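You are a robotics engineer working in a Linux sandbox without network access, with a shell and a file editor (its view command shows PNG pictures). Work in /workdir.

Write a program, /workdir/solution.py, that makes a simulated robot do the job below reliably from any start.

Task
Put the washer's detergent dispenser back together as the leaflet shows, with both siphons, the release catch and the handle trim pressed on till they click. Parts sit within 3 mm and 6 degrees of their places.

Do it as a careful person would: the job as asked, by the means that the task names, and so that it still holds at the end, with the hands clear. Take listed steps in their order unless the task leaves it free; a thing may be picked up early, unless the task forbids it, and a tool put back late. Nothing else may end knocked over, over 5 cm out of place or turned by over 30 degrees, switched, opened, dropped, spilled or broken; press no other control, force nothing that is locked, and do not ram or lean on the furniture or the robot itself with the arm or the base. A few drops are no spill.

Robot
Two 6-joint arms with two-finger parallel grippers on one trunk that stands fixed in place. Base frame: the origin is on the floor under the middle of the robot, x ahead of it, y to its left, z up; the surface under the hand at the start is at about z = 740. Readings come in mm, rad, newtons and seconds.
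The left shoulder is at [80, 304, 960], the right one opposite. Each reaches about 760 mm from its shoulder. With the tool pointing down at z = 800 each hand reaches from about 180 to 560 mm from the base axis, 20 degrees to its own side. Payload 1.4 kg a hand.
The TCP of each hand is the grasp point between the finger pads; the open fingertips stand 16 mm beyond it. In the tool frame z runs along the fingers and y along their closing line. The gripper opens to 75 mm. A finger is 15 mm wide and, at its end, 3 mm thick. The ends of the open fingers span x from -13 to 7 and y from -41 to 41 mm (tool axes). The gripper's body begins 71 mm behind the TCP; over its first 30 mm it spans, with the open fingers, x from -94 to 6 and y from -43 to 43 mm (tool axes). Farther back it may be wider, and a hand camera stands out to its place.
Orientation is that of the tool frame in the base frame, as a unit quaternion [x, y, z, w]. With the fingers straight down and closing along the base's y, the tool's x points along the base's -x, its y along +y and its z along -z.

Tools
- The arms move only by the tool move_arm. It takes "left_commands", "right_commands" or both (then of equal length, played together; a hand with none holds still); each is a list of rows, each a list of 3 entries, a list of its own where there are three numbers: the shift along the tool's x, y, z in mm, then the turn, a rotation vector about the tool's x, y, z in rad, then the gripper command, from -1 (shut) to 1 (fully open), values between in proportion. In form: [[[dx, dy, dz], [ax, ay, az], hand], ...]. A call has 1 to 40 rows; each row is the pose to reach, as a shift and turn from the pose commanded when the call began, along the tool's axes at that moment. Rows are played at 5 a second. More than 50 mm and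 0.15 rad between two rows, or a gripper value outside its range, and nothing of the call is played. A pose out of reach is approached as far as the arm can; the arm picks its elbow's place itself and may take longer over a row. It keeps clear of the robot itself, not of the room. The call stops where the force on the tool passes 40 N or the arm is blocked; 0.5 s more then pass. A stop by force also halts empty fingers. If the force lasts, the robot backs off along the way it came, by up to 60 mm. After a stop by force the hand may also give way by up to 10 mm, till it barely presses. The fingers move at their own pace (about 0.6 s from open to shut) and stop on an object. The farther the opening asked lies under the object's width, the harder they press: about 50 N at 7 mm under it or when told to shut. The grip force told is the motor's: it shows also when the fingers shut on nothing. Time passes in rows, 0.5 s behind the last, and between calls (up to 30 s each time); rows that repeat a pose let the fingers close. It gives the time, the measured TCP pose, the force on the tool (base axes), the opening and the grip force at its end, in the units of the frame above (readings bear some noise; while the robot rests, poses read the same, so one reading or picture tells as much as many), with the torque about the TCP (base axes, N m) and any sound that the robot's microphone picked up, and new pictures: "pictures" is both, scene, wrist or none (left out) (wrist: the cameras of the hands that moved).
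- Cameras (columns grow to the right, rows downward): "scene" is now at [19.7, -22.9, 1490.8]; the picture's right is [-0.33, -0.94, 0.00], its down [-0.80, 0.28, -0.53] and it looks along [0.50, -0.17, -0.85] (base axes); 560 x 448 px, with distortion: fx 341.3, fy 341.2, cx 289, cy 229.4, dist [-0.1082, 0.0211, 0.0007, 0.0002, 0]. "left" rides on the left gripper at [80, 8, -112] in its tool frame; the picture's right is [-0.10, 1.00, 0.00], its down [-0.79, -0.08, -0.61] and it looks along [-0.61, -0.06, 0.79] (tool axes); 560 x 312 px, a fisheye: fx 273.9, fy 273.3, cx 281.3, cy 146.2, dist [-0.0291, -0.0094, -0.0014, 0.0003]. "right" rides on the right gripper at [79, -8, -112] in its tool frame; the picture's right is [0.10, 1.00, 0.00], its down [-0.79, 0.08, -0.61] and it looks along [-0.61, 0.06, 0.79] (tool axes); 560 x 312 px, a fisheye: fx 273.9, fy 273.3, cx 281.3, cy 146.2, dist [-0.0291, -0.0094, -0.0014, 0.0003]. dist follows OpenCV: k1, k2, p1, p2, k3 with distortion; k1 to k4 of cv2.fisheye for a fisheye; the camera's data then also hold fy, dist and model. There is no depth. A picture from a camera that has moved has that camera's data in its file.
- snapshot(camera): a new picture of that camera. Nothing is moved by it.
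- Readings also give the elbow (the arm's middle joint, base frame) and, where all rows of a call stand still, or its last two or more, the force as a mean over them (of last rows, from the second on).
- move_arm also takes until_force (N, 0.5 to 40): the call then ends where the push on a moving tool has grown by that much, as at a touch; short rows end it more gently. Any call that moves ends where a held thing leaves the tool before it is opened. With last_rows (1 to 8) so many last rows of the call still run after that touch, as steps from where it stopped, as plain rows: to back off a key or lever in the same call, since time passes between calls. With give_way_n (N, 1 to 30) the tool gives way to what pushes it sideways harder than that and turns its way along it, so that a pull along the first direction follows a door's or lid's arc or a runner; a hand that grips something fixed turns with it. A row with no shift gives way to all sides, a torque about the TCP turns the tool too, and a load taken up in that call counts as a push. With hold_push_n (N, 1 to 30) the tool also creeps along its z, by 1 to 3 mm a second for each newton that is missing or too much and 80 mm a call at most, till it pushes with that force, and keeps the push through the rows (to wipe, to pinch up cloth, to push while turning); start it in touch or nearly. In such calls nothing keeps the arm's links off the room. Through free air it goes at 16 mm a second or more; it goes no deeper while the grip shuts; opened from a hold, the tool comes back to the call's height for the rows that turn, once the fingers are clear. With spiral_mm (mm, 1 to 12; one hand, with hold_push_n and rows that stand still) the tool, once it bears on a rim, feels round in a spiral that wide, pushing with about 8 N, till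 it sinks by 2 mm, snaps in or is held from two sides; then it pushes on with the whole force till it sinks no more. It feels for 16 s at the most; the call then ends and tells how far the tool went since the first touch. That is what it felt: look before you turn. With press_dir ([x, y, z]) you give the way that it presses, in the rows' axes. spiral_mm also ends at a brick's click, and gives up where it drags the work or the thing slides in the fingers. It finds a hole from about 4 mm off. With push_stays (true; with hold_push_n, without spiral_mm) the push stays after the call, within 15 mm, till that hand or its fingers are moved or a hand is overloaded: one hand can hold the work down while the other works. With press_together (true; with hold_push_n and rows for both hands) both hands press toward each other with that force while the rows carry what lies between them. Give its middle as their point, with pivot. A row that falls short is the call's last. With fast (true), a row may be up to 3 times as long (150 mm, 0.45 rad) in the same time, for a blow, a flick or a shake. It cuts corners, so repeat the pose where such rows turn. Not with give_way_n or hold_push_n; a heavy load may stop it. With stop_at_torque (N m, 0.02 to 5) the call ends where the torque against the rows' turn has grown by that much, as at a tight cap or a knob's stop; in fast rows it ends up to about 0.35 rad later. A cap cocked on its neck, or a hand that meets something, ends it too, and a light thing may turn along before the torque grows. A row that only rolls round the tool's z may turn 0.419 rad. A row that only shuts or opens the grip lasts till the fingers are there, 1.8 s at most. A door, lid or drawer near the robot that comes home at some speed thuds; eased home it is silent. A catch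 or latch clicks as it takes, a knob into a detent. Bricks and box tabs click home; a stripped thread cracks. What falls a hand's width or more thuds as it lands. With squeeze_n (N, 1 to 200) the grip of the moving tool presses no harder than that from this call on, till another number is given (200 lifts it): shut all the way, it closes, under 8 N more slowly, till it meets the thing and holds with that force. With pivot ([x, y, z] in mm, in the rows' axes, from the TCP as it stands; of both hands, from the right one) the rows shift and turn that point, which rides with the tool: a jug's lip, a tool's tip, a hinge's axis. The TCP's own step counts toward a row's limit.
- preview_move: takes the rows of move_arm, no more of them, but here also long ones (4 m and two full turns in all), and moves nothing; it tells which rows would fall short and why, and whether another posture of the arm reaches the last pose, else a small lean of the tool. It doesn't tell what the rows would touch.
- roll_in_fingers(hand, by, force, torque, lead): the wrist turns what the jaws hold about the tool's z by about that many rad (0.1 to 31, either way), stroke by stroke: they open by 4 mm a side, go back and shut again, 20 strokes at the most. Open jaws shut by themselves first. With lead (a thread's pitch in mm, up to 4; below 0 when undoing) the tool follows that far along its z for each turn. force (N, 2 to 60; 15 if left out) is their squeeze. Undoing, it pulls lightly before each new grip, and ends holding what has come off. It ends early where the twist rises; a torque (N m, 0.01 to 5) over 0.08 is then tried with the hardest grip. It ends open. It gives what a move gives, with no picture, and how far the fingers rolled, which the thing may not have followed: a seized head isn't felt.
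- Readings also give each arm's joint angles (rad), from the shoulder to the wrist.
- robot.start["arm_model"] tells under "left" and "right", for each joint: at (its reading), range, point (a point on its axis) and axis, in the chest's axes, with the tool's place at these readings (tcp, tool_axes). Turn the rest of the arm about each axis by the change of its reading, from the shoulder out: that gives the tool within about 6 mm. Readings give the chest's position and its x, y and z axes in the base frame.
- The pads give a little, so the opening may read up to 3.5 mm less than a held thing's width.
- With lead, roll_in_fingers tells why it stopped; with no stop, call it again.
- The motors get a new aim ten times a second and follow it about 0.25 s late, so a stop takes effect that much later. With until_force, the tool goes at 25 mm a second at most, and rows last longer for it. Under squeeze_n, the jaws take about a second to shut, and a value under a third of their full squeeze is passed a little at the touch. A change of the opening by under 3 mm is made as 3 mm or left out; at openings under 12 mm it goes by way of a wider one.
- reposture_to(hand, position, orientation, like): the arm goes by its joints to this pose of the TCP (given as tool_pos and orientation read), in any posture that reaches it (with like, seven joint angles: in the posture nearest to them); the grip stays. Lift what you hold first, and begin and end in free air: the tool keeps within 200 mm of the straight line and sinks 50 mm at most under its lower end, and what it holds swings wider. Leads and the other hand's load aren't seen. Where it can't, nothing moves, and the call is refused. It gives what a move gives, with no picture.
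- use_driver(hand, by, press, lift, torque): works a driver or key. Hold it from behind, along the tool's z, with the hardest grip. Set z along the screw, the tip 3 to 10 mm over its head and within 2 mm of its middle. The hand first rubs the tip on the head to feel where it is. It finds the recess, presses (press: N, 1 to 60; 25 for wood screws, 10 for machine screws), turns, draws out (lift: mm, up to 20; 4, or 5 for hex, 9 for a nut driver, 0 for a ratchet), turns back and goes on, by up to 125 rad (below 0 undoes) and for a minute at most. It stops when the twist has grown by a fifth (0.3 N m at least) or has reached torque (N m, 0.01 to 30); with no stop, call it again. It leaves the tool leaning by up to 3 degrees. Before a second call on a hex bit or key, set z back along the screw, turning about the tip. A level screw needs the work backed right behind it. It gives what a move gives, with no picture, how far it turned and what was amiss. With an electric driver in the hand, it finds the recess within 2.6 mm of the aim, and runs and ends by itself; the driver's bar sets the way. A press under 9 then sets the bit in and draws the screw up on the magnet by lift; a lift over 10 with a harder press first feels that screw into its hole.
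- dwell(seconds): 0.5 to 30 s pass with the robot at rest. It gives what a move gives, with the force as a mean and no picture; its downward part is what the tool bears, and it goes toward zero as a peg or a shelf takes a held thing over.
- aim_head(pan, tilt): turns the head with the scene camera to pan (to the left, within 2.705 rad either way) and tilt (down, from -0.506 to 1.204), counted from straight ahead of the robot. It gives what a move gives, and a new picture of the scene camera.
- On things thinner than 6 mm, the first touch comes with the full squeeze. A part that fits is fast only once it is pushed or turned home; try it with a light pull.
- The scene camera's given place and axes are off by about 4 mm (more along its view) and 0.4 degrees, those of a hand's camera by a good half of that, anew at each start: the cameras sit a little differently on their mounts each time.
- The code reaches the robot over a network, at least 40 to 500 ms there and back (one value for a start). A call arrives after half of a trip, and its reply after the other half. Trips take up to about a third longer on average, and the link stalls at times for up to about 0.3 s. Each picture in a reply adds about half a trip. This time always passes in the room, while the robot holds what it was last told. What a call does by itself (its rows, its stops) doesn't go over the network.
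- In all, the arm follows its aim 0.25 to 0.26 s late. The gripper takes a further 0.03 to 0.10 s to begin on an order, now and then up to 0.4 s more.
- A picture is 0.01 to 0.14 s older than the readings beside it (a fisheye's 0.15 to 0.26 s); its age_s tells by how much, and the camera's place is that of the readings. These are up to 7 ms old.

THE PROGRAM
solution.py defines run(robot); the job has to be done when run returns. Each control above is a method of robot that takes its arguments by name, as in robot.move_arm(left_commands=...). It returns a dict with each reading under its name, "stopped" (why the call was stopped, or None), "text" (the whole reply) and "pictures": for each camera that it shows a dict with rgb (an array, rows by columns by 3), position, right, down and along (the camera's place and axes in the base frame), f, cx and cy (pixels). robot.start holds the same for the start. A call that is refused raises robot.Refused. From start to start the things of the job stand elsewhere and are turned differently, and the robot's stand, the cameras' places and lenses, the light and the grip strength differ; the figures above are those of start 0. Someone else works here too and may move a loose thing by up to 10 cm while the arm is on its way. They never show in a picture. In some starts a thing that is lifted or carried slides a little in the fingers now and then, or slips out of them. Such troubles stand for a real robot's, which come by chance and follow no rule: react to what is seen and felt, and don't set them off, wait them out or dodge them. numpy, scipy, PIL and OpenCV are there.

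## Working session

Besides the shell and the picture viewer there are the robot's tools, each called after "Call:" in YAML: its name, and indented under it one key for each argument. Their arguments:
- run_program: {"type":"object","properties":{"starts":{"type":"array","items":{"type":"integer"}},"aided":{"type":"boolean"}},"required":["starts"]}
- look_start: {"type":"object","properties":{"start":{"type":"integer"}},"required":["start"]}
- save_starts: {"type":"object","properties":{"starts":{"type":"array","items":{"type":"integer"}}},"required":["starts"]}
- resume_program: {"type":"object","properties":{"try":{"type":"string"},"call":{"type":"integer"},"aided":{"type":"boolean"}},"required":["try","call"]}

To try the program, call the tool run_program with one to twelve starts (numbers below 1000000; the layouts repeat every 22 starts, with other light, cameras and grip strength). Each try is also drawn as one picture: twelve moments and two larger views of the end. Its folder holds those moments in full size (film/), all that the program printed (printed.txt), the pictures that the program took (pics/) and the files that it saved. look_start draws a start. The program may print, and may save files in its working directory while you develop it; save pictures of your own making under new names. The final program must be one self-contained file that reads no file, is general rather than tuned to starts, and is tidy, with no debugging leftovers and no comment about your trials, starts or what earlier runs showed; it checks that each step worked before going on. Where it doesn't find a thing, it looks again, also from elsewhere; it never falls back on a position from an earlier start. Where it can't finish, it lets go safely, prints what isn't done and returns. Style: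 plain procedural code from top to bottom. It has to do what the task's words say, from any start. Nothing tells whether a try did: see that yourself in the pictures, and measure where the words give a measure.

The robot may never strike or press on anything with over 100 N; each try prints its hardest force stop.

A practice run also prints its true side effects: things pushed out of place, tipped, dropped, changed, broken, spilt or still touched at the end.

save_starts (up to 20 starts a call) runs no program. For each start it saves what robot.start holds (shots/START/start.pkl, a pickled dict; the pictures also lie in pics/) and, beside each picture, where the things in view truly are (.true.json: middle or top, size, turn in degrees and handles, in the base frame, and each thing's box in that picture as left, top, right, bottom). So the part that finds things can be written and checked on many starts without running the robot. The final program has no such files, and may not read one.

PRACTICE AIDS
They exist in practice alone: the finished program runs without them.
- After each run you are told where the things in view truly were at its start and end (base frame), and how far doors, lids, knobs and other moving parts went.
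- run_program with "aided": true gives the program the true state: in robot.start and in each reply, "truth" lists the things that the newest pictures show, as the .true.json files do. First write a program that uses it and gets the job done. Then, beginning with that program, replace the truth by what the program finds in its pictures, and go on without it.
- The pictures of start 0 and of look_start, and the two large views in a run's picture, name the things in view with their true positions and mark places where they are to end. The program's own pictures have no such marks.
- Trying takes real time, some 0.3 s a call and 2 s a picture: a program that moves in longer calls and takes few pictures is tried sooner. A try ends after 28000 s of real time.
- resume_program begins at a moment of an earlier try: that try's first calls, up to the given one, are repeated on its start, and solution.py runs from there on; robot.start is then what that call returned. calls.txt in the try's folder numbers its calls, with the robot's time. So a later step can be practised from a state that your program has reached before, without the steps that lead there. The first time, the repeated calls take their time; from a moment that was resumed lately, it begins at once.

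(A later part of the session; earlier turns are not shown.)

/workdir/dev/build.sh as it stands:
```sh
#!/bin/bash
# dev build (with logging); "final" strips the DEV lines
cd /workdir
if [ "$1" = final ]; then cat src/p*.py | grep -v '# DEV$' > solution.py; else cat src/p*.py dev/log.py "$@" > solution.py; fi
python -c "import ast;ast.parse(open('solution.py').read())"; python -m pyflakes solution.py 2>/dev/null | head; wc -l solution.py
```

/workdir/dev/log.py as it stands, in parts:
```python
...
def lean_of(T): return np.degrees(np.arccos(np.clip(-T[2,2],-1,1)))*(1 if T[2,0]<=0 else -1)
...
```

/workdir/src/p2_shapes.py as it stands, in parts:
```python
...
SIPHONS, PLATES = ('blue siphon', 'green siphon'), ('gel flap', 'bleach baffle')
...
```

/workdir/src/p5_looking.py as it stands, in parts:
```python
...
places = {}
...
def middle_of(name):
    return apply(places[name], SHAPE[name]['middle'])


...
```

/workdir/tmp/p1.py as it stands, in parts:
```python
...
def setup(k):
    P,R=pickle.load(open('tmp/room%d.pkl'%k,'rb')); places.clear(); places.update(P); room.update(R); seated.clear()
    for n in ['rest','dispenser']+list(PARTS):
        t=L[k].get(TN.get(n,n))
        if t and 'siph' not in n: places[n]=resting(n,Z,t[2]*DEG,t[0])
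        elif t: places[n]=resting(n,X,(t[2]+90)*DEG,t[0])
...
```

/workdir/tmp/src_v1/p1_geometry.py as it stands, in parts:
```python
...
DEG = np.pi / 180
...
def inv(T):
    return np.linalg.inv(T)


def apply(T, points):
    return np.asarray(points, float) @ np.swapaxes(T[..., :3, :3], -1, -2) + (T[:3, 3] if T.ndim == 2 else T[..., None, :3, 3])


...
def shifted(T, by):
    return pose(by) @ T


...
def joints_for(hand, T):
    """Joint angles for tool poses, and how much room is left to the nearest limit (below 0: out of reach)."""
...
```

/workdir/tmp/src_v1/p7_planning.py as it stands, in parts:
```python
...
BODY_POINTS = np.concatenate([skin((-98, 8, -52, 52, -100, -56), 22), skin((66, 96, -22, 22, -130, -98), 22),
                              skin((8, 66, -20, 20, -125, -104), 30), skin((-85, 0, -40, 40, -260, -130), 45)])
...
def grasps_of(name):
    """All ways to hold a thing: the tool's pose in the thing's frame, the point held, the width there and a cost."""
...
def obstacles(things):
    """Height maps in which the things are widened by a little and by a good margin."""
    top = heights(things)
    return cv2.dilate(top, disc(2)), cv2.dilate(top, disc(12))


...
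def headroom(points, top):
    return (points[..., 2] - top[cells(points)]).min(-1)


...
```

```bash
cd /workdir && cat > tmp/g9.py <<'E'
__name__='x'; exec(open('/workdir/tmp/p1.py').read())
for k in (0,17,18):
    setup(k); print(k,{n:(middle_of(n)[:2].round().tolist(),round(np.degrees(np.arctan2(T[1,0],T[0,0])))) for n,T in places.items()})
    for n in PLATES:
        maps=obstacles({m:places[m] for m in ('rest',*PLATES) if m!=n}); g=grasps_of(n); T=places[n]@g['tool']
        for h in hands:
            q,m=joints_for(h,T); m=np.minimum(m,joints_for(h,shifted(T,Z*25))[1])
            body=headroom(apply(T,BODY_POINTS),maps[1]); ok=(body>3)
            for w in (4,22):
                c=np.where(ok&(g['width']==w),m,-9); b=c.argmax()
                if c[b]>-.3: print('  ',n,h,'w',w,'margin %.2f'%c[b],'lean %d'%lean_of(T[b]),'body %d'%body[b],(q[b]/DEG).round(), 'depth',(inv(g['tool'][b])@np.r_[g['point'][b],1])[2])
E
python tmp/g9.py
```

```text
0 {'leaflet': ([725.0, -408.0], -133), 'dispenser': ([550.0, -244.0], -140), 'front panel': ([414.0, -39.0], -84), 'rest': ([731.0, 21.0], -96), 'gel flap': ([689.0, 73.0], -95), 'bleach baffle': ([679.0, -26.0], -95), 'softener cover': ([267.0, -254.0], -50), 'release catch': ([352.0, -275.0], -170), 'blue siphon': ([322.0, -203.0], 41), 'green siphon': ([482.0, -485.0], 147), 'handle trim': ([371.0, -366.0], 52)}
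   gel flap left w 22 margin 0.83 lean 70 body 10 [ 24.  62.  80. -30. 108.   7.] depth 14.000000000000007
   gel flap right w 22 margin -0.11 lean 70 body 10 [ 39.  88.  22.   7. 131.  18.] depth 14.000000000000007
   bleach baffle left w 22 margin 0.43 lean 70 body 10 [ 34.  70.  61. -19. 117.  11.] depth 14.000000000000007
   bleach baffle right w 22 margin 0.56 lean 70 body 10 [ 32.  67.  68. -20. 124.  14.] depth 14.000000000000007
17 {'leaflet': ([880.0, -235.0], -148), 'dispenser': ([622.0, -127.0], -135), 'front panel': ([552.0, 166.0], 8), 'rest': ([757.0, 69.0], -133), 'gel flap': ([763.0, 135.0], -133), 'bleach baffle': ([695.0, 62.0], -133), 'softener cover': ([279.0, -374.0], -45), 'release catch': ([283.0, -290.0], -31), 'blue siphon': ([519.0, -378.0], -135), 'green siphon': ([494.0, -279.0], 177), 'handle trim': ([424.0, 6.0], 13)}
   gel flap left w 22 margin 0.10 lean 70 body 10 [  6.  82.  36.  -3.  55. -15.] depth 14.000000000000007
   bleach baffle left w 22 margin 0.65 lean 70 body 10 [ 14.  65.  72. -24.  63. -11.] depth 14.000000000000007
   bleach baffle right w 4 margin 0.19 lean 69 body 11 [ 25.  78.  45. -11.  70.  -8.] depth 14.000000000000007
18 {'leaflet': ([695.0, -401.0], -147), 'dispenser': ([450.0, 8.0], -131), 'front panel': ([623.0, 118.0], -79), 'rest': ([732.0, -55.0], -132), 'gel flap': ([732.0, 12.0], -132), 'bleach baffle': ([666.0, -63.0], -132), 'softener cover': ([203.0, -208.0], -50), 'release catch': ([350.0, -420.0], 41), 'blue siphon': ([317.0, -96.0], -81), 'green siphon': ([390.0, -332.0], -171), 'handle trim': ([308.0, -234.0], -128)}
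   gel flap left w 22 margin 0.17 lean 70 body 10 [ 18.  79.  43. -10.  68.  -9.] depth 14.000000000000007
   gel flap right w 4 margin -0.23 lean 59 body 11 [ 20.  85.  22.  17.  66. -15.] depth 14.0
   bleach baffle left w 22 margin 0.49 lean 70 body 10 [ 28.  69.  64. -23.  77.  -5.] depth 14.000000000000007
   bleach baffle right w 4 margin 0.86 lean 69 body 11 [ 14.  61.  81. -28.  58. -13.] depth 14.000000000000007
   bleach baffle right w 22 margin -0.23 lean 70 body 10 [ 35.  85.  22.  41. 156.  55.] depth 14.000000000000007
```

Call:
look_start:
  start: 17

```text
time: 0.0
left_tool_pos: [273.1, 443.7, 966.9]
left_orientation: [0.0, 1.0, 0.009, -0.003]
left_force: [0.2, 1.0, -0.3]
left_ft_torque: [0.0, 0.0, 0.01]
left_gripper_width: 75.0
left_grasp_force: 0.1
left_joint angles: [-0.499, 0.084, 0.0, 1.791, 1.264, 1.59, -0.497]
left_elbow: [97.2, 320.0, 1223.0]
right_tool_pos: [303.9, -137.2, 969.7]
right_orientation: [0.0, 1.0, 0.004, 0.0]
right_force: [0.1, -0.6, 0.0]
right_ft_torque: [-0.01, 0.03, 0.0]
right_gripper_width: 75.0
right_grasp_force: 0.0
right_joint angles: [0.511, 0.22, 0.0, 1.621, 1.295, 1.564, 0.511]
right_elbow: [128.1, -262.0, 1218.0]
chest position: [-0.1, -0.2, 960.0]
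chest axes: [[1.0, 0.0002, 0.0], [-0.0002, 1.0, 0.0], [0.0, 0.0, 1.0]]
head pan, tilt: [-0.061, 1.038]
pictures: runs/021_start17/pics/000_scene.png, runs/021_start17/pics/000_right.png, runs/021_start17/pics/000_left.png
```

View /workdir/runs/021_start17/pics/000_scene.png

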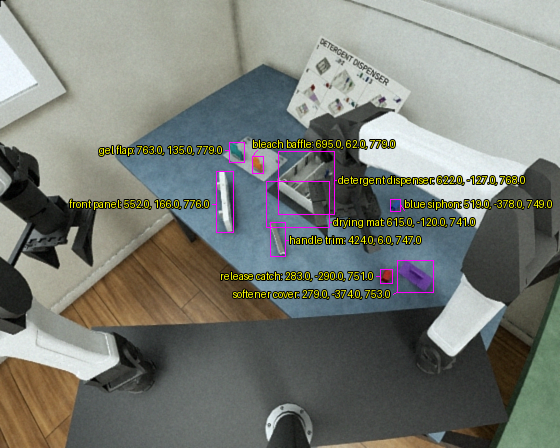

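```bash
cd /workdir
dev/build.sh
```

```text
1597 solution.py
```

Call:
run_program:
  starts: [24,3,7,16]
  aided: true

```text
start 24: the program ran to its end; ended at 1182 s after 389 calls; force stops 0; side effects: none; picture: runs/022_start24/film.png
truly, at the start (base frame, mm): detergent dispenser middle [430.0, -264.0, 767.0], turned -92.0 degrees; gel flap middle [455.0, 29.0, 779.0], turned -84.0 degrees; bleach baffle middle [466.0, -71.0, 779.0], turned -84.0 degrees; softener cover middle [380.0, -391.0, 753.0], turned 95.0 degrees; front panel middle [656.0, 53.0, 776.0], turned -70.0 degrees; blue siphon middle [375.0, -112.0, 749.0], turned 23.0 degrees; green siphon middle [610.0, -553.0, 749.0], turned -177.0 degrees; release catch middle [429.0, -456.0, 751.0], turned -166.0 degrees; handle trim middle [381.0, -530.0, 747.0], turned 93.0 degrees; drying mat middle [574.0, -283.0, 741.0], turned -93.0 degrees
truly, at the end (base frame, mm): detergent dispenser middle [432.0, -264.0, 767.0], turned -92.0 degrees; gel flap middle [478.0, -222.0, 780.0], turned -92.0 degrees; bleach baffle middle [441.0, -319.0, 779.0], turned 88.0 degrees; softener cover middle [479.0, -277.0, 800.0], turned 87.0 degrees; front panel middle [335.0, -260.0, 778.0], turned -92.0 degrees; green siphon middle [485.0, -322.0, 769.0], turned -151.0 degrees; release catch middle [514.0, -224.0, 795.0], turned 88.0 degrees; handle trim middle [327.0, -260.0, 815.0], turned -93.0 degrees
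 0.67 [ 2.5 -3.1  8.2] [-0.7  0.  -0.1] hand 15.2 [ 0.  -0.   0.2][ 0.  -0.2 -0.1]
#185   ins 0.96 0.70 [-2.4  0.6 17.2] [0.8 0.4 0.1] hand 15.2 [-0.3 -0.3 -1.1][ 0.  -0.3 -0.2]
#186     can seat -0.40348065781176956 0.0013396807492718024
  ins 0.88 0.61 [-1.5  1.4  9.7] [ 0.1 -0.5  0.3] hand 15.1 [-0.1 -0.3 -0. ][ 0.   0.1 -0.2]
#187   ins 0.95 0.62 [ 1.5  0.7 10.3] [ 0.1 -0.1 -0.3] hand 15.1 [ 0.  -0.   0.2][ 0.  -0.2 -0.1]
#188   felt [ 2.  -0.2  6.3] entry 7
  ins 0.95 0.71 [ 2.4 -1.8  7.4] [-0.1 -0.2 -0.2] hand 15.1 [0.  0.  0.2][ 0.  -0.2 -0.2]
#189     slid? 0.58 0.67 [-0.2 -0.1  0.1][-0.  -5.   0.2]
  ins 0.96 0.58 [-0.1  0.8 14.5] [ 0.3  0.1 -0.1] hand 15.1 [-0.  -0.1  0.1][ 0.  -0.2 -0.2]
#190     slid? 0.50 0.69 [-1.  -0.6 -2.7][ 0.  -4.2 -0. ]
  ins 0.95 0.50 [ 1.6  1.4 10.9] [ 0.1 -0.1  0.4] hand 15.1 [-0.  -0.2  0. ][ 0.  -0.1 -0.3]
#191   ins 0.87 0.70 [ 1.  -1.5 11.1] [0.  0.2 0. ] hand 15.1 [-0.  -0.   0.1][ 0.  -0.2 -0.2]
#192   felt [ 1.5 -2.6  6.3] entry 7
  ins 0.94 0.71 [ 2.1 -2.4  9.2] [-0.  -0.  -0.1] hand 15.1 [-0.  -0.   0.1][ 0.  -0.2 -0.2]
#193   ins 0.96 0.64 [-1.9  1.8 11.1] [-0.3 -0.5  0.1] hand 15.1 [-0.  -0.2  0. ][ 0.   0.  -0.3]
#194     slid? 0.58 0.69 [-0.3 -0.1 -0.2][ 0.  -5.3  0.2]
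  ins 0.96 0.58 [-1.6 -1.5 12.3] [ 0.3  0.1 -0.1] hand 15.1 [ 0.  -0.   0.1][ 0.  -0.2 -0.2]
#195     slid? 0.47 0.72 [-1.1 -0.6 -2.7][ 0.1 -2.4 -0.1]
  ins 0.96 0.47 [-1.9 -0.7  9.9] [-0.1 -0.3 -0.1] hand 15.1 [-0.  -0.2  0. ][ 0.   0.  -0.3]
#196   felt [-1.9  0.3  6.4] entry 7
    slid? 0.57 0.73 [-0.6 -0.1 -0.9][-0.  -9.3  0.4]
  ins 0.93 0.57 [-0.4 -1.6  7.3] [-0.3  0.1 -0.3] hand 15.1 [-0.  -0.   0.1][ 0.  -0.2 -0.2]
#197   ins 0.99 0.71 [-1.2  0.6 17. ] [-0.   0.5 -0.3] hand 15.1 [-0.4 -0.1 -1.7][ 0.  -0.6  0.1]
#198     can seat -1.2221732128853091 0.000791839794050645
    slid? 0.58 0.79 [-0.7 -0.2 -1.3][ 0.  -6.5  0.3]
  ins 0.89 0.58 [-0.8  1.8  8.2] [0.  0.1 0.5] hand 15.1 [ 0.1 -0.   0.6][ 0.  -0.1 -0.2]
#199   ins 0.96 0.60 [0.2 0.6 9.9] [-0.2  0.1  0.1] hand 15.1 [ 0.  -0.   0.2][ 0.  -0.2 -0.2]
#200   felt [1.4 0.7 1.1] entry 7
  ins 0.85 0.64 [0.7 0.9 1.6] [-0.2 -0.3  0.1] hand 15.1 [ 0.1 -0.   0.3][ 0.  -0.2 -0.2]
#201    >> heard: snap [-3.1  1.6 16.8] t=1169
  press 1.5 [-3.1  1.6 16.8] True
  home? handle trim 0.66 [ 0.2  0.6 -0.1][-0.   0.   0.1]
#202 SEATED handle trim clicked True
DONE ['blue siphon', 'green siphon', 'softener cover', 'release catch', 'gel flap', 'bleach baffle', 'front panel', 'handle trim'] t=1182

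start 3: the program ran to its end; ended at 1025 s after 371 calls; force stops 0; side effects: none; picture: runs/022_start3/film.png
truly, at the start (base frame, mm): detergent dispenser middle [607.0, -45.0, 768.0], turned -87.0 degrees; gel flap middle [485.0, 254.0, 779.0], turned -103.0 degrees; bleach baffle middle [462.0, 156.0, 779.0], turned -103.0 degrees; softener cover middle [528.0, -300.0, 753.0], turned -162.0 degrees; front panel middle [556.0, 314.0, 781.0], turned 65.0 degrees; blue siphon middle [402.0, -3.0, 749.0], turned -168.0 degrees; green siphon middle [462.0, -192.0, 749.0], turned 49.0 degrees; release catch middle [391.0, -265.0, 751.0], turned -23.0 degrees; handle trim middle [699.0, -233.0, 747.0], turned -66.0 degrees; slotted rest middle [513.0, 196.0, 750.0], turned -103.0 degrees; drying mat middle [597.0, -45.0, 741.0], turned -87.0 degrees
truly, at the end (base frame, mm): detergent dispenser middle [315.0, -35.0, 765.0], turned -1.0 degrees; gel flap middle [272.0, 10.0, 776.0], turned -1.0 degrees; bleach baffle middle [371.0, -25.0, 776.0], turned 179.0 degrees; softener cover middle [327.0, 14.0, 797.0], turned -1.0 degrees; front panel middle [313.0, -132.0, 778.0], turned -1.0 degrees; green siphon middle [371.0, 19.0, 766.0], turned 70.0 degrees; release catch middle [272.0, 46.0, 791.0], turned -1.0 degrees; handle trim middle [313.0, -139.0, 815.0], turned -1.0 degrees
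1.9 -1.1 50.8][-0.4  0.1  0.9] anchor [-0.5  0.2 -0.2]
#186   pick 0.97 [ 0.2  0.  20.2][ 0.2  0.5 -0.2] anchor [-0.4  0.  -0.2]
#187   pick 0.92 [-0.4  1.   0.1][ 0.1 -0.4 -0.2] anchor [-0.1  0.3 -0.2]
#188   shut 15.2 [-0.4 -0.  -1.4][-0.  -0.4  0. ]
  lifted 0.96 15.2 [-0.3 -0.  -1.1][ 0.  -0.2 -0.1]
#189   ins 0.98 0.80 [ 6.4 -2.3 42.6] [ 1.3 -0.2  0.1] hand 15.2 [-0.  -0.1  0.1][ 0.   0.1 -0.1]
#190     slid? 0.34 0.41 [ 1.4 -1.   5.6][  0.2 -10.2  -0.7]
  ins 0.97 0.34 [ 3.1  0.6 12.8] [-0.1  0.8  0.2] hand 15.2 [-0.  -0.1  0.1][ 0.   0.1 -0.1]
#191     slid? 0.47 0.42 [ 0.7 -0.8  3.8][  0.2 -11.4  -0.6]
  ins 0.98 0.47 [ 0.9 -0.5 12.9] [-0.1  0.1  0.4] hand 15.2 [-0.1 -0.6 -0.1][ 0.1  0.1 -0.4]
#192     slid? 0.34 0.44 [ 0.2 -0.8  2. ][  0.2 -12.8  -0.8]
  ins 0.90 0.34 [-1.  -0.3  9.5] [-0.   0.1 -0.2] hand 15.2 [-0.1 -0.6 -0.1][ 0.1  0.1 -0.4]
#193     slid? 0.31 0.31 [ 0.6 -1.4  3.3][  0.4 -11.6  -0.9]
  ins 0.97 0.31 [-0.5  0.9 12. ] [-0.   0.   0.1] hand 15.2 [-0.1 -0.6 -0.1][ 0.1  0.1 -0.4]
#194   felt [0.3 1.1 6.5] entry 7
    slid? 0.27 0.42 [-0.8 -0.9 -0.9][ 0.2 -9.5 -0.8]
  ins 0.97 0.27 [-0.5  1.2  7.8] [-0.1  0.   0.1] hand 15.2 [0. 0. 0.][ 0. -0. -0.]
#195     slid? 0.48 0.67 [-0.7  0.2 -2.3][-0.  -3.1  0.6]
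  ins 0.92 0.48 [ 0.9 -1.9 12.8] [-0.  -0.1 -0.3] hand 15.2 [-0.   0.4 -0.3][-0.  -0.   0.2]
#196     slid? 0.43 0.54 [-0.9 -0.5 -1.8][ 0.1 -6.  -0.2]
  ins 0.97 0.43 [ 0.1  0.6 10.4] [ 0.1 -0.1 -0.2] hand 15.2 [-0.   0.4 -0.3][-0.  -0.   0.2]
#197   felt [0.7 0.8 7.3] entry 7
    slid? 0.44 0.42 [-0.4 -0.2 -0.8][ 0.   0.7 -0.3]
  ins 0.97 0.44 [-0.3  0.4  8. ] [-0. -0.  0.] hand 15.2 [-0.   0.4 -0.3][-0.  -0.   0.2]
#198     slid? 0.46 0.49 [ 0.2  0.5 -0.2][-0.1  4.   0. ]
  ins 0.97 0.46 [-3.  -0.8 11.2] [ 0.2 -0.5  0.4] hand 15.2 [0.1 0.4 0.2][-0.   0.1  0.2]
#199     slid? 0.48 0.58 [-0.8 -0.4 -1.3][ 0.1 -5.7 -0. ]
  ins 0.98 0.48 [-0.7 -0.4 11.7] [-0.1 -0.1  0.5] hand 15.2 [-0.  -0.2  0.1][ 0.   0.1 -0.3]
#200   felt [-0.5 -0.5  1.5] entry 7
    slid? 0.45 0.57 [-0.2  0.3 -1.1][-0.   3.6 -0.1]
  ins 0.96 0.45 [-0.3 -0.1  1.8] [-0.1  0.   0.5] hand 15.2 [-0.  -0.2  0.1][ 0.   0.1 -0.3]
#201   press 0.4 [ 0.7 -0.8 13.3] False
   >> heard: snap [-0.7 -1.2 17.8] t=1013
  press 1.4 [-0.7 -1.2 17.8] True
  home? handle trim 0.50 [ 0.2 -0.1  0. ][-0.  -0.  -0.1]
#202 SEATED handle trim clicked True
DONE ['blue siphon', 'green siphon', 'softener cover', 'release catch', 'gel flap', 'bleach baffle', 'front panel', 'handle trim'] t=1025

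start 7: the program ran to its end; ended at 1313 s after 409 calls; force stops 0; side effects: none; picture: runs/022_start7/film.png
truly, at the start (base frame, mm): detergent dispenser middle [580.0, 100.0, 768.0], turned -90.0 degrees; gel flap middle [535.0, 426.0, 779.0], turned -104.0 degrees; bleach baffle middle [512.0, 329.0, 779.0], turned -104.0 degrees; softener cover middle [607.0, -80.0, 753.0], turned -105.0 degrees; front panel middle [344.0, 288.0, 776.0], turned 71.0 degrees; blue siphon middle [380.0, 10.0, 749.0], turned 17.0 degrees; green siphon middle [364.0, 78.0, 749.0], turned -30.0 degrees; release catch middle [409.0, 138.0, 751.0], turned -176.0 degrees; handle trim middle [669.0, -241.0, 747.0], turned -66.0 degrees; slotted rest middle [562.0, 368.0, 750.0], turned -104.0 degrees; drying mat middle [570.0, 100.0, 741.0], turned -90.0 degrees
truly, at the end (base frame, mm): detergent dispenser middle [340.0, -120.0, 765.0], turned -81.0 degrees; gel flap middle [377.0, -69.0, 776.0], turned 99.0 degrees; bleach baffle middle [361.0, -173.0, 776.0], turned 99.0 degrees; softener cover middle [390.0, -123.0, 797.0], turned -81.0 degrees; front panel middle [244.0, -135.0, 778.0], turned -81.0 degrees; green siphon middle [404.0, -165.0, 765.0], turned 45.0 degrees; release catch middle [413.0, -63.0, 792.0], turned -81.0 degrees; handle trim middle [237.0, -136.0, 815.0], turned 99.0 degrees
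.2 -0.1]
#203 inspect handle trim right 0.96 [ 339.7 -406.9  747. ] [0. 0. 1.]
#204 plan handle trim 0.5 right w16+24 lean 0->0 skew 0 roll -17->-49 m 1.00 0.77 to SEAT up [-0.  0.  1.] yaw -170 gap 9
  pick 1.00 [-2.1  1.3 47.7][ 0.3 -0.5 -0.7] anchor [1.6 0.3 0.1]
#205   pick 0.86 [-2.4  0.  20.4][-0.2  0.7 -0.2] anchor [1.9 0.6 0.2]
#206   pick 0.80 [-0.8 -1.3 -0.9][ 0.1 -0.2  0.4] anchor [0.6 0.1 0.1]
#207   shut 15.2 [-0.8 -0.  -0.9][-0.  -0.2 -0. ]
  lifted 0.61 15.2 [-1.  -0.1 -1.6][ 0.  -0.3  0.1]
#208   ins 0.97 0.73 [ 2.3  1.4 37.3] [ 0.1 -0.3  0.2] hand 15.2 [-0.1 -0.6  0.1][ 0.1 -0.1 -0.2]
#209   ins 0.94 0.62 [ 1.9  0.6 10.4] [ 0.7 -0.7  0.8] hand 15.2 [ 0.  -0.5  0.2][ 0.1 -0.3 -0.1]
#210   ins 0.88 0.71 [-3.  -1.2 10.6] [ 0.5 -0.2  0. ] hand 15.2 [ 0.  -0.4  0.2][ 0.1 -0.4 -0.1]
#211     slid? 0.59 0.58 [ 0.   0.2 -0.3][ -0.1 -24.8   0.1]
  ins 0.97 0.59 [ 0.   0.1 11.6] [-0.1  0.1  0. ] hand 15.2 [ 0.  -0.5  0.3][ 0.1 -0.3 -0.1]
#212   felt [-0.6  0.9  7.4] entry 7
  ins 0.96 0.61 [-0.3  0.5  7.4] [-0.2 -0.1  0. ] hand 15.2 [ 0.  -0.1 -0. ][ 0.  -0.2  0. ]
#213     slid? 0.56 0.63 [-0.6  0.1 -0.8][-0.  -0.2  0. ]
  ins 0.95 0.56 [ 0.9 -0.2 11.7] [ 0.   0.1 -0. ] hand 15.2 [ 0.  -0.1 -0. ][ 0.  -0.2  0. ]
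#214     slid? 0.54 0.62 [-0.6  0.1 -0.8][-0.  -0.1 -0. ]
  ins 0.97 0.54 [-0.1  0.2 11.1] [0.1 0.1 0. ] hand 15.2 [ 0.  -0.1 -0. ][ 0.  -0.2 -0. ]
#215   felt [-0.6  1.   7. ] entry 7
    slid? 0.58 0.81 [-1.5 -0.3 -2.6][ 0.  -7.3  0.9]
  ins 0.95 0.58 [-0.1  0.6  7.3] [-0.2  0.1 -0.1] hand 15.2 [-0.  -0.1 -0.1][ 0.  -0.1 -0. ]
#216     slid? 0.56 0.70 [-1.5 -0.2 -2.4][ 0.1 -3.8  0.4]
  ins 0.88 0.56 [-0.1 -0.4 12.5] [-0.  0.  0.] hand 15.2 [ 0.  -0.1 -0.1][ 0.  -0.2 -0. ]
#217     slid? 0.56 0.62 [-0.6  0.  -0.9][ 0.   0.  -0.1]
  ins 0.97 0.56 [ 2.4 -0.2 10.9] [-0.  0.  0.] hand 15.2 [ 0.  -0.1 -0.1][ 0.  -0.2 -0. ]
#218     slid? 0.52 0.59 [-0.9 -0.1 -1.6][ 0.  -7.1  0.9]
  ins 0.96 0.52 [ 1.1  0.6 11.6] [0. 0. 0.] hand 15.2 [-0.1 -0.  -0.5][ 0.  -0.3 -0. ]
#219   felt [0.2 2.5 1. ] entry 7
    slid? 0.54 0.63 [ 0.7 -0.6  1.9][ 0.  18.  -0.7]
  ins 0.97 0.54 [1.1 2.7 1.7] [-0.4  0.1  0.1] hand 15.2 [-0.2 -0.1 -0.6][ 0.  -0.2 -0. ]
#220    >> heard: snap [-1.5 -1.3 15.9] t=1298
  press 1.1 [-1.5 -1.3 15.9] True
  home? handle trim 0.57 [ 2.1 -0.2  0.4][0.  0.  0.3]
#221 SEATED handle trim clicked True
DONE ['blue siphon', 'green siphon', 'softener cover', 'release catch', 'gel flap', 'bleach baffle', 'front panel', 'handle trim'] t=1312

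start 16: the program ran to its end; ended at 1132 s after 401 calls; force stops 0; side effects: none; picture: runs/022_start16/film.png
truly, at the start (base frame, mm): detergent dispenser middle [587.0, -48.0, 768.0], turned -92.0 degrees; gel flap middle [511.0, 278.0, 779.0], turned -85.0 degrees; bleach baffle middle [519.0, 178.0, 779.0], turned -85.0 degrees; softener cover middle [349.0, -266.0, 753.0], turned 167.0 degrees; front panel middle [375.0, 274.0, 776.0], turned 136.0 degrees; blue siphon middle [367.0, -89.0, 749.0], turned 138.0 degrees; green siphon middle [557.0, -394.0, 749.0], turned 3.0 degrees; release catch middle [470.0, -325.0, 751.0], turned -53.0 degrees; handle trim middle [374.0, 9.0, 747.0], turned -111.0 degrees; drying mat middle [577.0, -48.0, 741.0], turned -92.0 degrees
truly, at the end (base frame, mm): detergent dispenser middle [311.0, 59.0, 765.0], turned -179.0 degrees; gel flap middle [357.0, 15.0, 776.0], turned 2.0 degrees; bleach baffle middle [256.0, 45.0, 776.0], turned 1.0 degrees; softener cover middle [220.0, -249.0, 753.0], turned 165.0 degrees; front panel middle [308.0, 156.0, 778.0], turned -179.0 degrees; blue siphon middle [434.0, -504.0, 749.0], turned 107.0 degrees; green siphon middle [257.0, 2.0, 766.0], turned 63.0 degrees; release catch middle [357.0, -21.0, 791.0], turned 2.0 degrees; handle trim middle [308.0, 163.0, 815.0], turned 1.0 degrees
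 -0.1][-0.   0.  -0.2]
#188 SEATED bleach baffle clicked False
inspect front panel left 0.85 [372.8 276.9 776.3] [-0. -0.  1.]
#189 plan front panel 0.1 left w16+24 lean 0->0 skew 0 roll -36->26 m 0.81 0.85 to SEAT up [ 0. -0.  1.] yaw -88 gap 9
  pick 0.91 [-3.9  0.5 48. ][-0.5 -0.5  0.6] anchor [ 1.7 -1.4 -0.2]
#190   pick 0.94 [ 1.  -1.5 21.7][0.2 0.6 0.1] anchor [ 1.5 -1.8 -0.5]
#191   pick 0.89 [1.1 0.1 0.5][ 0.1 -0.1 -0.4] anchor [ 1.6 -1.6 -0.3]
#192   shut 15.3 [ 0.4 -0.  -0.4][-0.  -0.1  0. ]
  lifted 0.96 15.3 [ 0.3  0.  -0.2][ 0.1 -0.1 -0. ]
#193   ins 0.99 0.78 [ 2.1 -8.  52.8] [-0.5 -0.1 -0.2] hand 15.3 [0.  0.1 0.4][-0.  -0.  -0.1]
#194   ins 0.99 0.84 [-1.4 -6.1 26.6] [-0.4 -0.   0.1] hand 15.3 [0.  0.1 0.4][-0.1 -0.1 -0.1]
#195   ins 0.99 0.83 [-0.7 -2.1 25.6] [-0.2  0.2  0.1] hand 15.3 [0.  0.1 0.4][-0.1 -0.1 -0. ]
#196   ins 0.99 0.78 [ 0.9 -0.4 26.2] [ 0.1 -0.3  0.1] hand 15.3 [0.  0.1 0.4][-0.1 -0.  -0. ]
#197   ins 0.99 0.80 [ 0.4  0.3 25.8] [ 0.1 -0.1 -0.1] hand 15.3 [0.1 0.1 0.4][-0.1 -0.1 -0.1]
#198   felt [ 0.9  0.1 14.5] entry 22
  ins 0.97 0.79 [0.7 0.6 0.2] [ 0.2 -0.3 -0. ] hand 15.3 [0.1 0.  0.2][ 0.   0.2 -0.1]
#199   home? front panel 0.97 [ 0.4  0.2 -0.1][-0.  0.  0.]
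#200 SEATED front panel clicked False
inspect handle trim left 1.00 [520.3 496.1 747.1] [0. 0. 1.]
#201 plan handle trim 0.6 left w16+24 lean 0->0 skew 0 roll 92->26 m 0.38 0.79 to SEAT up [-0. -0.  1.] yaw 91 gap 9
  pick 0.97 [-1.2 -1.6 46.9][ 0.4 -0.1 -0.3] anchor [-0.   0.3  0.1]
#202   pick 0.97 [-0.3  1.9 21.7][-0.4 -0.1  0. ] anchor [0.  0.3 0.1]
#203   pick 0.88 [0.7 1.1 3.3][-0.1 -0.1  0.5] anchor [ 0.7 -1.9 -0.4]
#204   pick 0.88 [1.5 0.5 0.5][-0.1 -0.1 -0.1] anchor [ 0.2 -1.  -0.1]
#205   shut 15.1 [1.5 0.  0.3][ 0. -0.  0.]
  lifted 0.92 15.1 [ 1.6 -0.1  0.5][ 0.  -0.3  0.1]
#206   ins 0.98 0.88 [ 0.9 -0.7 35.2] [0.1 0.6 0.4] hand 15.1 [-0.   0.  -0.1][ 0.  -0.1  0.2]
#207   ins 0.98 0.70 [-0.8  1.1 14.7] [-0.2  0.  -0.3] hand 15.1 [-0.1  0.2 -0.1][-0.   0.1  0.4]
#208   ins 0.98 0.70 [ 0.1  0.2 11. ] [-0.2 -0.2 -0.4] hand 15.1 [ 0. -0.  0.][-0.  -0.1  0.3]
#209   felt [-0.3  0.2  0.1] entry 7
  ins 0.98 0.69 [-0.1  0.3  0.3] [-0.2 -0.3 -0.4] hand 15.1 [0. 0. 0.][-0.  -0.   0.2]
#210    >> heard: snap [ 0.5 -0.1  8.2] t=1121
  press 1.2 [ 0.5 -0.1  8.2] True
  home? handle trim 0.53 [0. 0. 0.][ 0.   0.  -0.4]
#211 SEATED handle trim clicked True
DONE ['green siphon', 'release catch', 'gel flap', 'bleach baffle', 'front panel', 'handle trim'] t=1132
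```

```bash
cd /workdir; cp -r src tmp/src_v2; grep -v 'slid?' runs/022_start16/printed.txt | sed -n 1,150p | cut -c1-150
```

```text
room leaflet 0.69 [823.4 -97.8 869.6]
room dispenser 0.67 [593.5 -46.4 765. ]
room front panel 1.00 [381.4 280.2 776.5]
room rest 0.98 [563.7 236.4 750. ]
room gel flap 1.00 [518.5 282.5 778.5]
room bleach baffle 0.93 [524.  181.1 778.5]
room softener cover 0.98 [ 349.1 -264.1  753. ]
room release catch 1.00 [ 470.3 -323.8  751. ]
room blue siphon 0.89 [369.9 -84.2 749. ]
room green siphon 1.00 [ 556.7 -392.3  749. ]
room handle trim 0.99 [377.2  13.  747. ]
#0 work pose: stay 177.5 move 13.5 there 9.5 ['handle trim']
left w4+24 lean 40->40 skew 0 roll 28->-59 m 0.33 0.67 to [310.  80.] up [0. 0. 1.] yaw -90 gap 24
calib left dispenser 1 [585.7 -53.  742.5] [-0.   0.5  0.3  0.3 -1.   0.6] [4.5 3.2 2.9]
#1 calib left dispenser 2 [588.8 -48.2 741.8] [-0.   0.4  0.7  0.5 -0.1  2.2] [6.8 1.8 3.5]
#2 calib left rest 3 [554.7 231.8 738.7] [-0.  -0.1  0.7  0.7 -0.2  2.2] [6.7 2.1 1.5]
#3 calib left rest 4 [554.4 230.3 738.4] [-0.1  0.4  0.5  0.3 -0.3  2.4] [5.4 2.3 5.6]
#4 calib left dispenser 5 [587.2 -49.6 744.6] [ 0.   0.3  0.6  0.3 -0.2  3.1] [5.5 3.  4.9]
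#5 inspect handle trim left 0.86 [373.4   9.4 747.1] [0. 0. 1.]
#6 plan handle trim 1.9 left w16+24 lean 0->0 skew 0 roll -62->91 m 0.73 0.39 to [520. 495.] up [0. 0. 1.] yaw 30 gap 24
  pick 0.82 [-1.3 -0.7 53.4][0.1 0.2 0.9] anchor [ 0.2 -1.3  0.3]
#7   pick 0.73 [ 0.1  0.4 16.3][-0.1 -0.2 -0.3] anchor [ 0.2 -1.7  0.4]
#8   pick 0.68 [ 0.  -0.3  0.7][ 0.2 -0.  -0.2] anchor [ 0.3 -1.7  0.4]
#9   shut 15.1 [-0.4 -0.   0.7][-0.  -0.2  0. ]
  lifted 0.81 15.1 [-0.4  0.4  1. ][-0.  -0.5 -0.1]
#10   over spot 0.79 15.1 [ 0.1 -0.2  0.3][-0.  -0.1 -0. ]
#11   down [-0.1  0.  -1. ][-0.3 -0.2  0.2]
#12 work pose: stay 180.0 move 11.5 there 9.0 []
left w4+24 lean 39->40 skew 0 roll 29->-59 m 0.35 0.67 to [310.  80.] up [0. 0. 1.] yaw -90 gap 24
  pick 0.82 [32.   0.9 40.6][-0.3 -0.6  0.6] anchor [1.7 0.5 1.6]
#13   pick 0.81 [12.9  0.1 14.3][-0.3  0.3  0.3] anchor [1.5 0.5 1.8]
#14   pick 0.81 [-1.  -1.1 -1.7][ 0.1 -0.  -0.5] anchor [0.9 0.8 1.8]
#15   pick 0.83 [-0.6  1.3  0.5][ 0.2  0.1 -0.2] anchor [1.5 1.4 1.8]
#16   shut 6.0 [-1.2 -0.  -1. ][-0.   0.2 -0. ]
  lifted 0.85 6.0 [-1.4 -1.3 -1.1][0.9 0.2 0.7]
#17   over spot 0.91 6.0 [-0.2 -1.4 -0.1][1.  0.1 0.9]
#18   down [-1.7  3.4  1.8][ 0.8 -0.2  0.2]
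#19 inspect dispenser left 1.00 [308.9  77.4 767.6] [0. 0. 1.]
#20 work pose: stay 45.5 move 10.4 there 9.0 []
left w4+24 lean 0->0 skew 0 roll -42->-42 m 0.81 0.81 to [310.  80.] up [0. 0. 1.] yaw -90 gap 24
  pick 1.00 [-3.   2.8 45.6][ 0.2 -0.8  0.7] anchor [ 1.5 -1.2  1.9]
#21   pick 0.93 [ 3.2 -0.9 22.8][ 0.4  0.  -0.6] anchor [ 2.3 -0.6  1.3]
#22   pick 0.91 [ 1.2  0.7 -0.2][ 0.3  0.1 -0.5] anchor [ 2.5 -0.2  1.8]
#23   shut 5.7 [ 0.6 -0.  -1.3][-0.   0.1  0. ]
  lifted 0.94 5.7 [ 0.6 -1.2 -1.5][-0.4  0.   2. ]
#24   over spot 0.93 5.7 [ 0.1 -1.2 -0.2][-0.4 -0.1  2. ]
#25   down [-0.2 -0.2  3.1][0.1 0.1 0.2]
#26 inspect dispenser left 0.71 [308.1  92.4 767.5] [0. 0. 1.]
#27 work pose: stay 45.6 move 10.4 there 9.0 []
left w4+24 lean 0->0 skew 0 roll -43->-42 m 0.83 0.81 to [310.  80.] up [0. 0. 1.] yaw -90 gap 24
  pick 0.91 [-1.   1.8 46.1][ 0.1 -0.9  0.7] anchor [1.  0.1 1.5]
#28   pick 0.85 [ 2.1 -0.4 21.9][ 0.4  0.  -0.4] anchor [1.4 0.2 1.1]
#29   pick 0.84 [0.  0.6 0.3][ 0.1  0.4 -0.3] anchor [ 1.6 -0.2  1.1]
#30   shut 6.5 [-0.3 -0.  -1. ][-0.   0.3  0. ]
  lifted 0.91 6.5 [-0.3  1.8 -1.2][0.1 0.3 1.3]
#31   over spot 0.91 6.5 [ 0.   1.9 -0.2][ 0.1 -0.   1.3]
#32   down [-1.1  1.2  1.3][0.2 0.4 0.3]
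#33 inspect dispenser left 0.99 [309.5  67.6 767.4] [0. 0. 1.]
#34 work pose: stay 9.0 move 10.4 there 9.0 []
calib right dispenser 1 [302.6  69.  741.9] [ 0.9  0.3  0.1  0.2 -0.9 -1.8] [ 2.6 -5.9  2.7]
#35 calib right dispenser 2 [306.5  67.8 741.7] [ 0.2  0.9  0.2  0.5 -1.2 -3.7] [ 6.1 -0.8  7.3]
#36 calib right rest 3 [556.5 232.7 740. ] [-0.2  1.7  0.1  0.6 -1.1 -5.1] [ 7.1  2.  11.8]
#37 calib right rest 4 [559.2 232.4 738.8] [-0.1  1.5  0.9 -0.3 -1.1 -5.6] [ 6.8  1.2 13.4]
#38 calib right dispenser 5 [308.4  66.9 741.9] [-0.1  1.4  0.7 -0.1 -1.1 -5.7] [ 6.7  1.3 11.4]
#39 inspect blue siphon right 0.96 [364.1 -87.4 749. ] [ 1. -0.  0.]
#40 mouth blue siphon 35.0 0.25
plan blue siphon 5.8 right w18+24 lean 0->0 skew 0 roll 68->106 m 0.86 0.21 to [ 310. -441.] up [1. 0. 0.] yaw 119 gap 24
  pick 0.95 [-2.2 -2.2 49.4][ 0.2 -0.4  0.7] anchor [ 0.2 -1.6  0.1]
#41   pick 0.89 [-0.  -1.  20.3][ 0.1  0.  -0.9] anchor [ 0.2 -2.4  0.3]
#42   pick 0.92 [0.8 0.5 0.1][-0.1  0.   0.4] anchor [-0.3 -2.6  0.2]
#43   shut 16.9 [1.1 0.  0. ][ 0. -0. -0.]
  lifted 0.80 16.9 [1.1 0.4 0.1][-0.1 -0.2  0.3]
#44   over spot 0.86 16.9 [0.1 0.3 0.1][-0.  -0.2  0.2]
#45   down [ 3.2 -0.9 -0.4][-0.1 -0.4  0.2]
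#46 inspect blue siphon right 0.97 [ 300.8 -448.5  749. ] [ 1.  0. -0.]
#47 mouth blue siphon 0.0 0.09
inspect blue siphon right 0.92 [ 300.2 -448.5  749.1] [ 1. -0.  0.]
#48 mouth blue siphon 35.0 0.12
plan blue siphon 4.4 right w18+24 lean 49->-39 skew 0 roll -85->-99 m 0.56 0.33 to [ 430. -495.] up [0. 0. 1.] yaw 180 gap 24
  pick 0.90 [33.2 -1.5 30.8][ 0.2 -0.4 -0.6] anchor [2.4 1.5 2.4]
#49   pick 0.67 [14.5  1.7 13.4][-2.2  0.2 -0.8] anchor [1.1 3.3 3.5]
#50   pick 0.70 [ 0.2 -1.7 -1.3][3.3 0.4 2.5] anchor [0.6 1.3 4.5]
#51   pick 0.34 [ 0.9  0.7 -0.9][ 0.2 -0.   0.2] anchor [0.6 1.3 4.5]
#52   shut 16.9 [ 0.6 -0.  -1.2][-0.   0.1 -0. ]
  lifted 0.92 16.9 [ 0.4 -0.  -1.9][0. 0. 0.]
#53   over spot 0.92 16.9 [-0.2  0.  -0.7][-0. -0.  0.]
#54   down [-1.1 -1.9 -0.9][0.1 0.7 0. ]
#55 inspect blue siphon right 1.00 [ 432.7 -497.5  757.1] [-0.  0.  1.]
#56 mouth blue siphon 35.0 0.03
plan blue siphon 1.2 right w18+24 lean 0->0 skew 0 roll -19->46 m 0.61 0.70 to SEAT up [0. 0. 1.] yaw -88 gap 9
  pick 1.00 [-1.4  0.8 47.6][-0.2 -0.2  6.3] anchor [2.  0.1 0.2]
#57   pick 0.97 [ 0.4  0.5 22.2][ 0.3  0.3 -5.9] anchor [1.8 0.4 0.2]
#58   pick 1.00 [0.6 3.9 0.7][ 0.2  0.1 -0.7] anchor [1.6 2.9 0.2]
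#59   pick 0.93 [ 1.7 -3.4 -0.7][-0.3 -0.   0.3] anchor [1.1 1.1 0.1]
#60   pick 0.97 [ 1.2 -0.2  1.2][-0.2  0.1 -0.2] anchor [ 0.1  0.1 -0.2]
#61   shut 16.6 [0.3 0.  0.1][ 0. -0.  0.]
  lifted 1.00 16.6 [-0.1 -0.1 -0.9][ 0.  -0.2 -0. ]
#62   ins 0.98 0.86 [-0.1  0.7 59.6] [-0.2  0.2  0.4] hand 16.6 [-0.3 -0.2 -1. ][ 0.1 -0.1 -0. ]
#63   ins 0.98 0.84 [-0.7 -0.3 31.9] [ 0.3 -0.1  0. ] hand 16.6 [-0.3 -0.2 -1. ][ 0.2 -0.2 -0. ]
#64   ins 0.97 0.85 [-0.3 -1.3 31.6] [-0.1  0.3 -0.1] hand 16.6 [-0.3 -0.2 -0.9][ 0.2 -0.2 -0. ]
#65   ins 0.98 0.72 [ 1.4  0.2 30.5] [ 0.2 -0.2 -0. ] hand 16.6 [-0.3 -0.2 -1.1][ 0.1 -0.2 -0. ]
#66   ins 0.98 0.81 [-0.4  0.  32.8] [ 0.2 -0.1 -0. ] hand 16.6 [-0.3 -0.3 -1. ][ 0.2 -0.2 -0. ]
#67   felt [ 0.5  0.2 20. ] entry 27.5
  ins 0.97 0.93 [-17.1  -0.1   2.2] [-0.1 28.8 -0.1] hand 16.6 [0. 0. 0.][0. 0. 0.]
#68 PUT BACK blue siphon
   >> right hand out of reach, approached as far as the arm can: row 31 (row 31: joint 4 at its end (1 is at the shoulder); short by 5.0 mm and 0.035 
  over spot 0.86 16.6 [ 0.1 -0.   0.3][0. 0. 0.]
#69    >> right hand out of reach, approached as far as the arm can: row 1 (row 1: joint 4 at its end (1 is at the shoulder); short by 4.0 mm and 0.05
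   >> right hand out of reach, approached as far as the arm can: row 4 (row 4: joint 4 at its end (1 is at the shoulder); short by 4.0 mm and 0.052 ra
  down [-11.8   3.1  15.2][ 3.9 12.8  0.3]
   >> right hand out of reach, approached as far as the arm can: row 5 (row 5: joint 4 at its end (1 is at the shoulder); short by 10.0 mm and 0.0 rad
#70 inspect blue siphon right 1.00 [ 427.5 -499.4  757.1] [0. 0. 1.]
#71 mouth blue siphon 35.0 0.02
plan blue siphon 1.2 right w18+24 lean 0->0 skew 0 roll 53->46 m 0.67 0.70 to SEAT up [ 0. -0.  1.] yaw -88 gap 9
  pick 0.85 [-5.   8.  52.9][-1.3 -0.8  0.4] anchor [ 0.8 -0.8  0.1]
#72   pick 0.85 [ 1.8 -0.8 23.6][ 0.5  0.5 -0.2] anchor [ 0.6 -0.1 -0.1]
#73   pick 0.97 [ 2.4 -0.8  1. ][ 0.2  0.  -0.2] anchor [ 0.2 -0.2 -0.1]
#74   pick 0.94 [ 0.6  0.1 -0.4][-0.4 -0.2 -0.1] anchor [ 0.2  0.5 -0.3]
#75   shut 16.6 [ 0.4  0.  -0.7][ 0.  -0.3  0. ]
  lifted 1.00 16.6 [ 0.4 -0.1 -0.6][ 0.1 -0.3 -0. ]
#76   ins 0.99 1.00 [ 2.2 -1.3 73.6] [-0.8 -0.6 -0.4] hand 16.6 [-0.  -0.1  0.2][ 0.1  0.  -0. ]
#77   ins 0.99 0.80 [ 1.5 -0.3 31.3] [-0.  -0.7  0.1] hand 16.6 [-0.  -0.2  0.1][ 0.  0. -0.]
#78   ins 0.99 0.67 [ 1.1 -2.5 32.5] [-0.2  0.1  0.2] hand 16.6 [-0.  -0.2  0.2][ 0.1  0.  -0. ]
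#79   ins 0.98 0.69 [ 1.2 -0.6 31.9] [-0.   0.   0.4] hand 16.6 [-0.  -0.1  0.1][ 0.  0. -0.]
#80   ins 0.98 0.73 [ 0.8  0.3 31.2] [ 0.1 -0.1 -0.1] hand 16.6 [-0.  -0.2  0.1][ 0.1  0.  -0. ]
#81   felt [ 0.5  0.1 20.8] entry 27.5
  ins 0.97 0.88 [-17.1   0.1   3.1] [ 0.2 29.  -0.1] hand 16.6 [0. 0. 0.][-0. -0.  0.]
#82 PUT BACK blue siphon
tight route -440.26324081187613
  over spot 0.84 16.6 [ 0.1 -0.   0.3][ 0.  0. -0.]
#83   down [-1.5  0.1 -4.5][-0.5  0.   0.1]
#84 tight route -418.22948796695584
inspect blue siphon right 0.64 [ 427.8 -500.4  757.5] [-0.  0.  1.]
#85 mouth blue siphon 35.0 0.49
plan blue siphon 1.2 right w18+24 lean 0->0 skew 0 roll -53->46 m 0.67 0.71 to SEAT up [-0. -0.  1.] yaw 0 gap 9
  pick 0.25 [-4.5 -5.7 53. ][ 1.1 -1.3  0.2] anchor [0. 0. 0.]
#86 inspect blue siphon right 0.71 [ 428.9 -498.7  757.5] [0. 0. 1.]
#87 mouth blue siphon 35.0 0.51
plan blue siphon 1.2 right w18+24 lean 0->0 skew 0 roll -38->46 m 0.64 0.71 to SEAT up [-0.  0.  1.] yaw 90 gap 9
  pick 0.32 [-6.4 -4.7 53.5][ 0.8 -1.4  0.2] anchor [0. 0. 0.]
#88 inspect green siphon right 0.94 [ 556.6 -392.6  748.7] [1. 0. 0.]
#89 mouth green siphon 35.0 0.15
plan green siphon 4.4 right w18+24 lean 49->-39 skew 0 roll -11->-57 m 0.96 0.82 to [ 295. -450.] up [0. 0. 1.] yaw 149 gap 24
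  pick 0.92 [32.5 -5.6 39.2][ 0.4 -1.6 -0.6] anchor [ 1.8 -1.2  1.6]
#90   pick 0.76 [17.1 -1.5 13.8][-1.7  0.4 -1.2] anchor [2.  1.7 1.7]
#91   pick 0.89 [ 1.5 -0.2 -0.6][1.  0.6 0.7] anchor [ 0.8 -0.1  2.5]
#92   shut 16.9 [ 1.7 -0.  -0.7][-0.   0.9 -0. ]
  lifted 1.00 16.9 [ 1.6  0.  -1.2][-0.   0.8  0. ]
#93   over spot 1.00 16.9 [-0.1  0.  -0.3][-0. -0.  0.]
#94   down [-0.1 -2.1  1.7][0.1 0.2 0.1]
```

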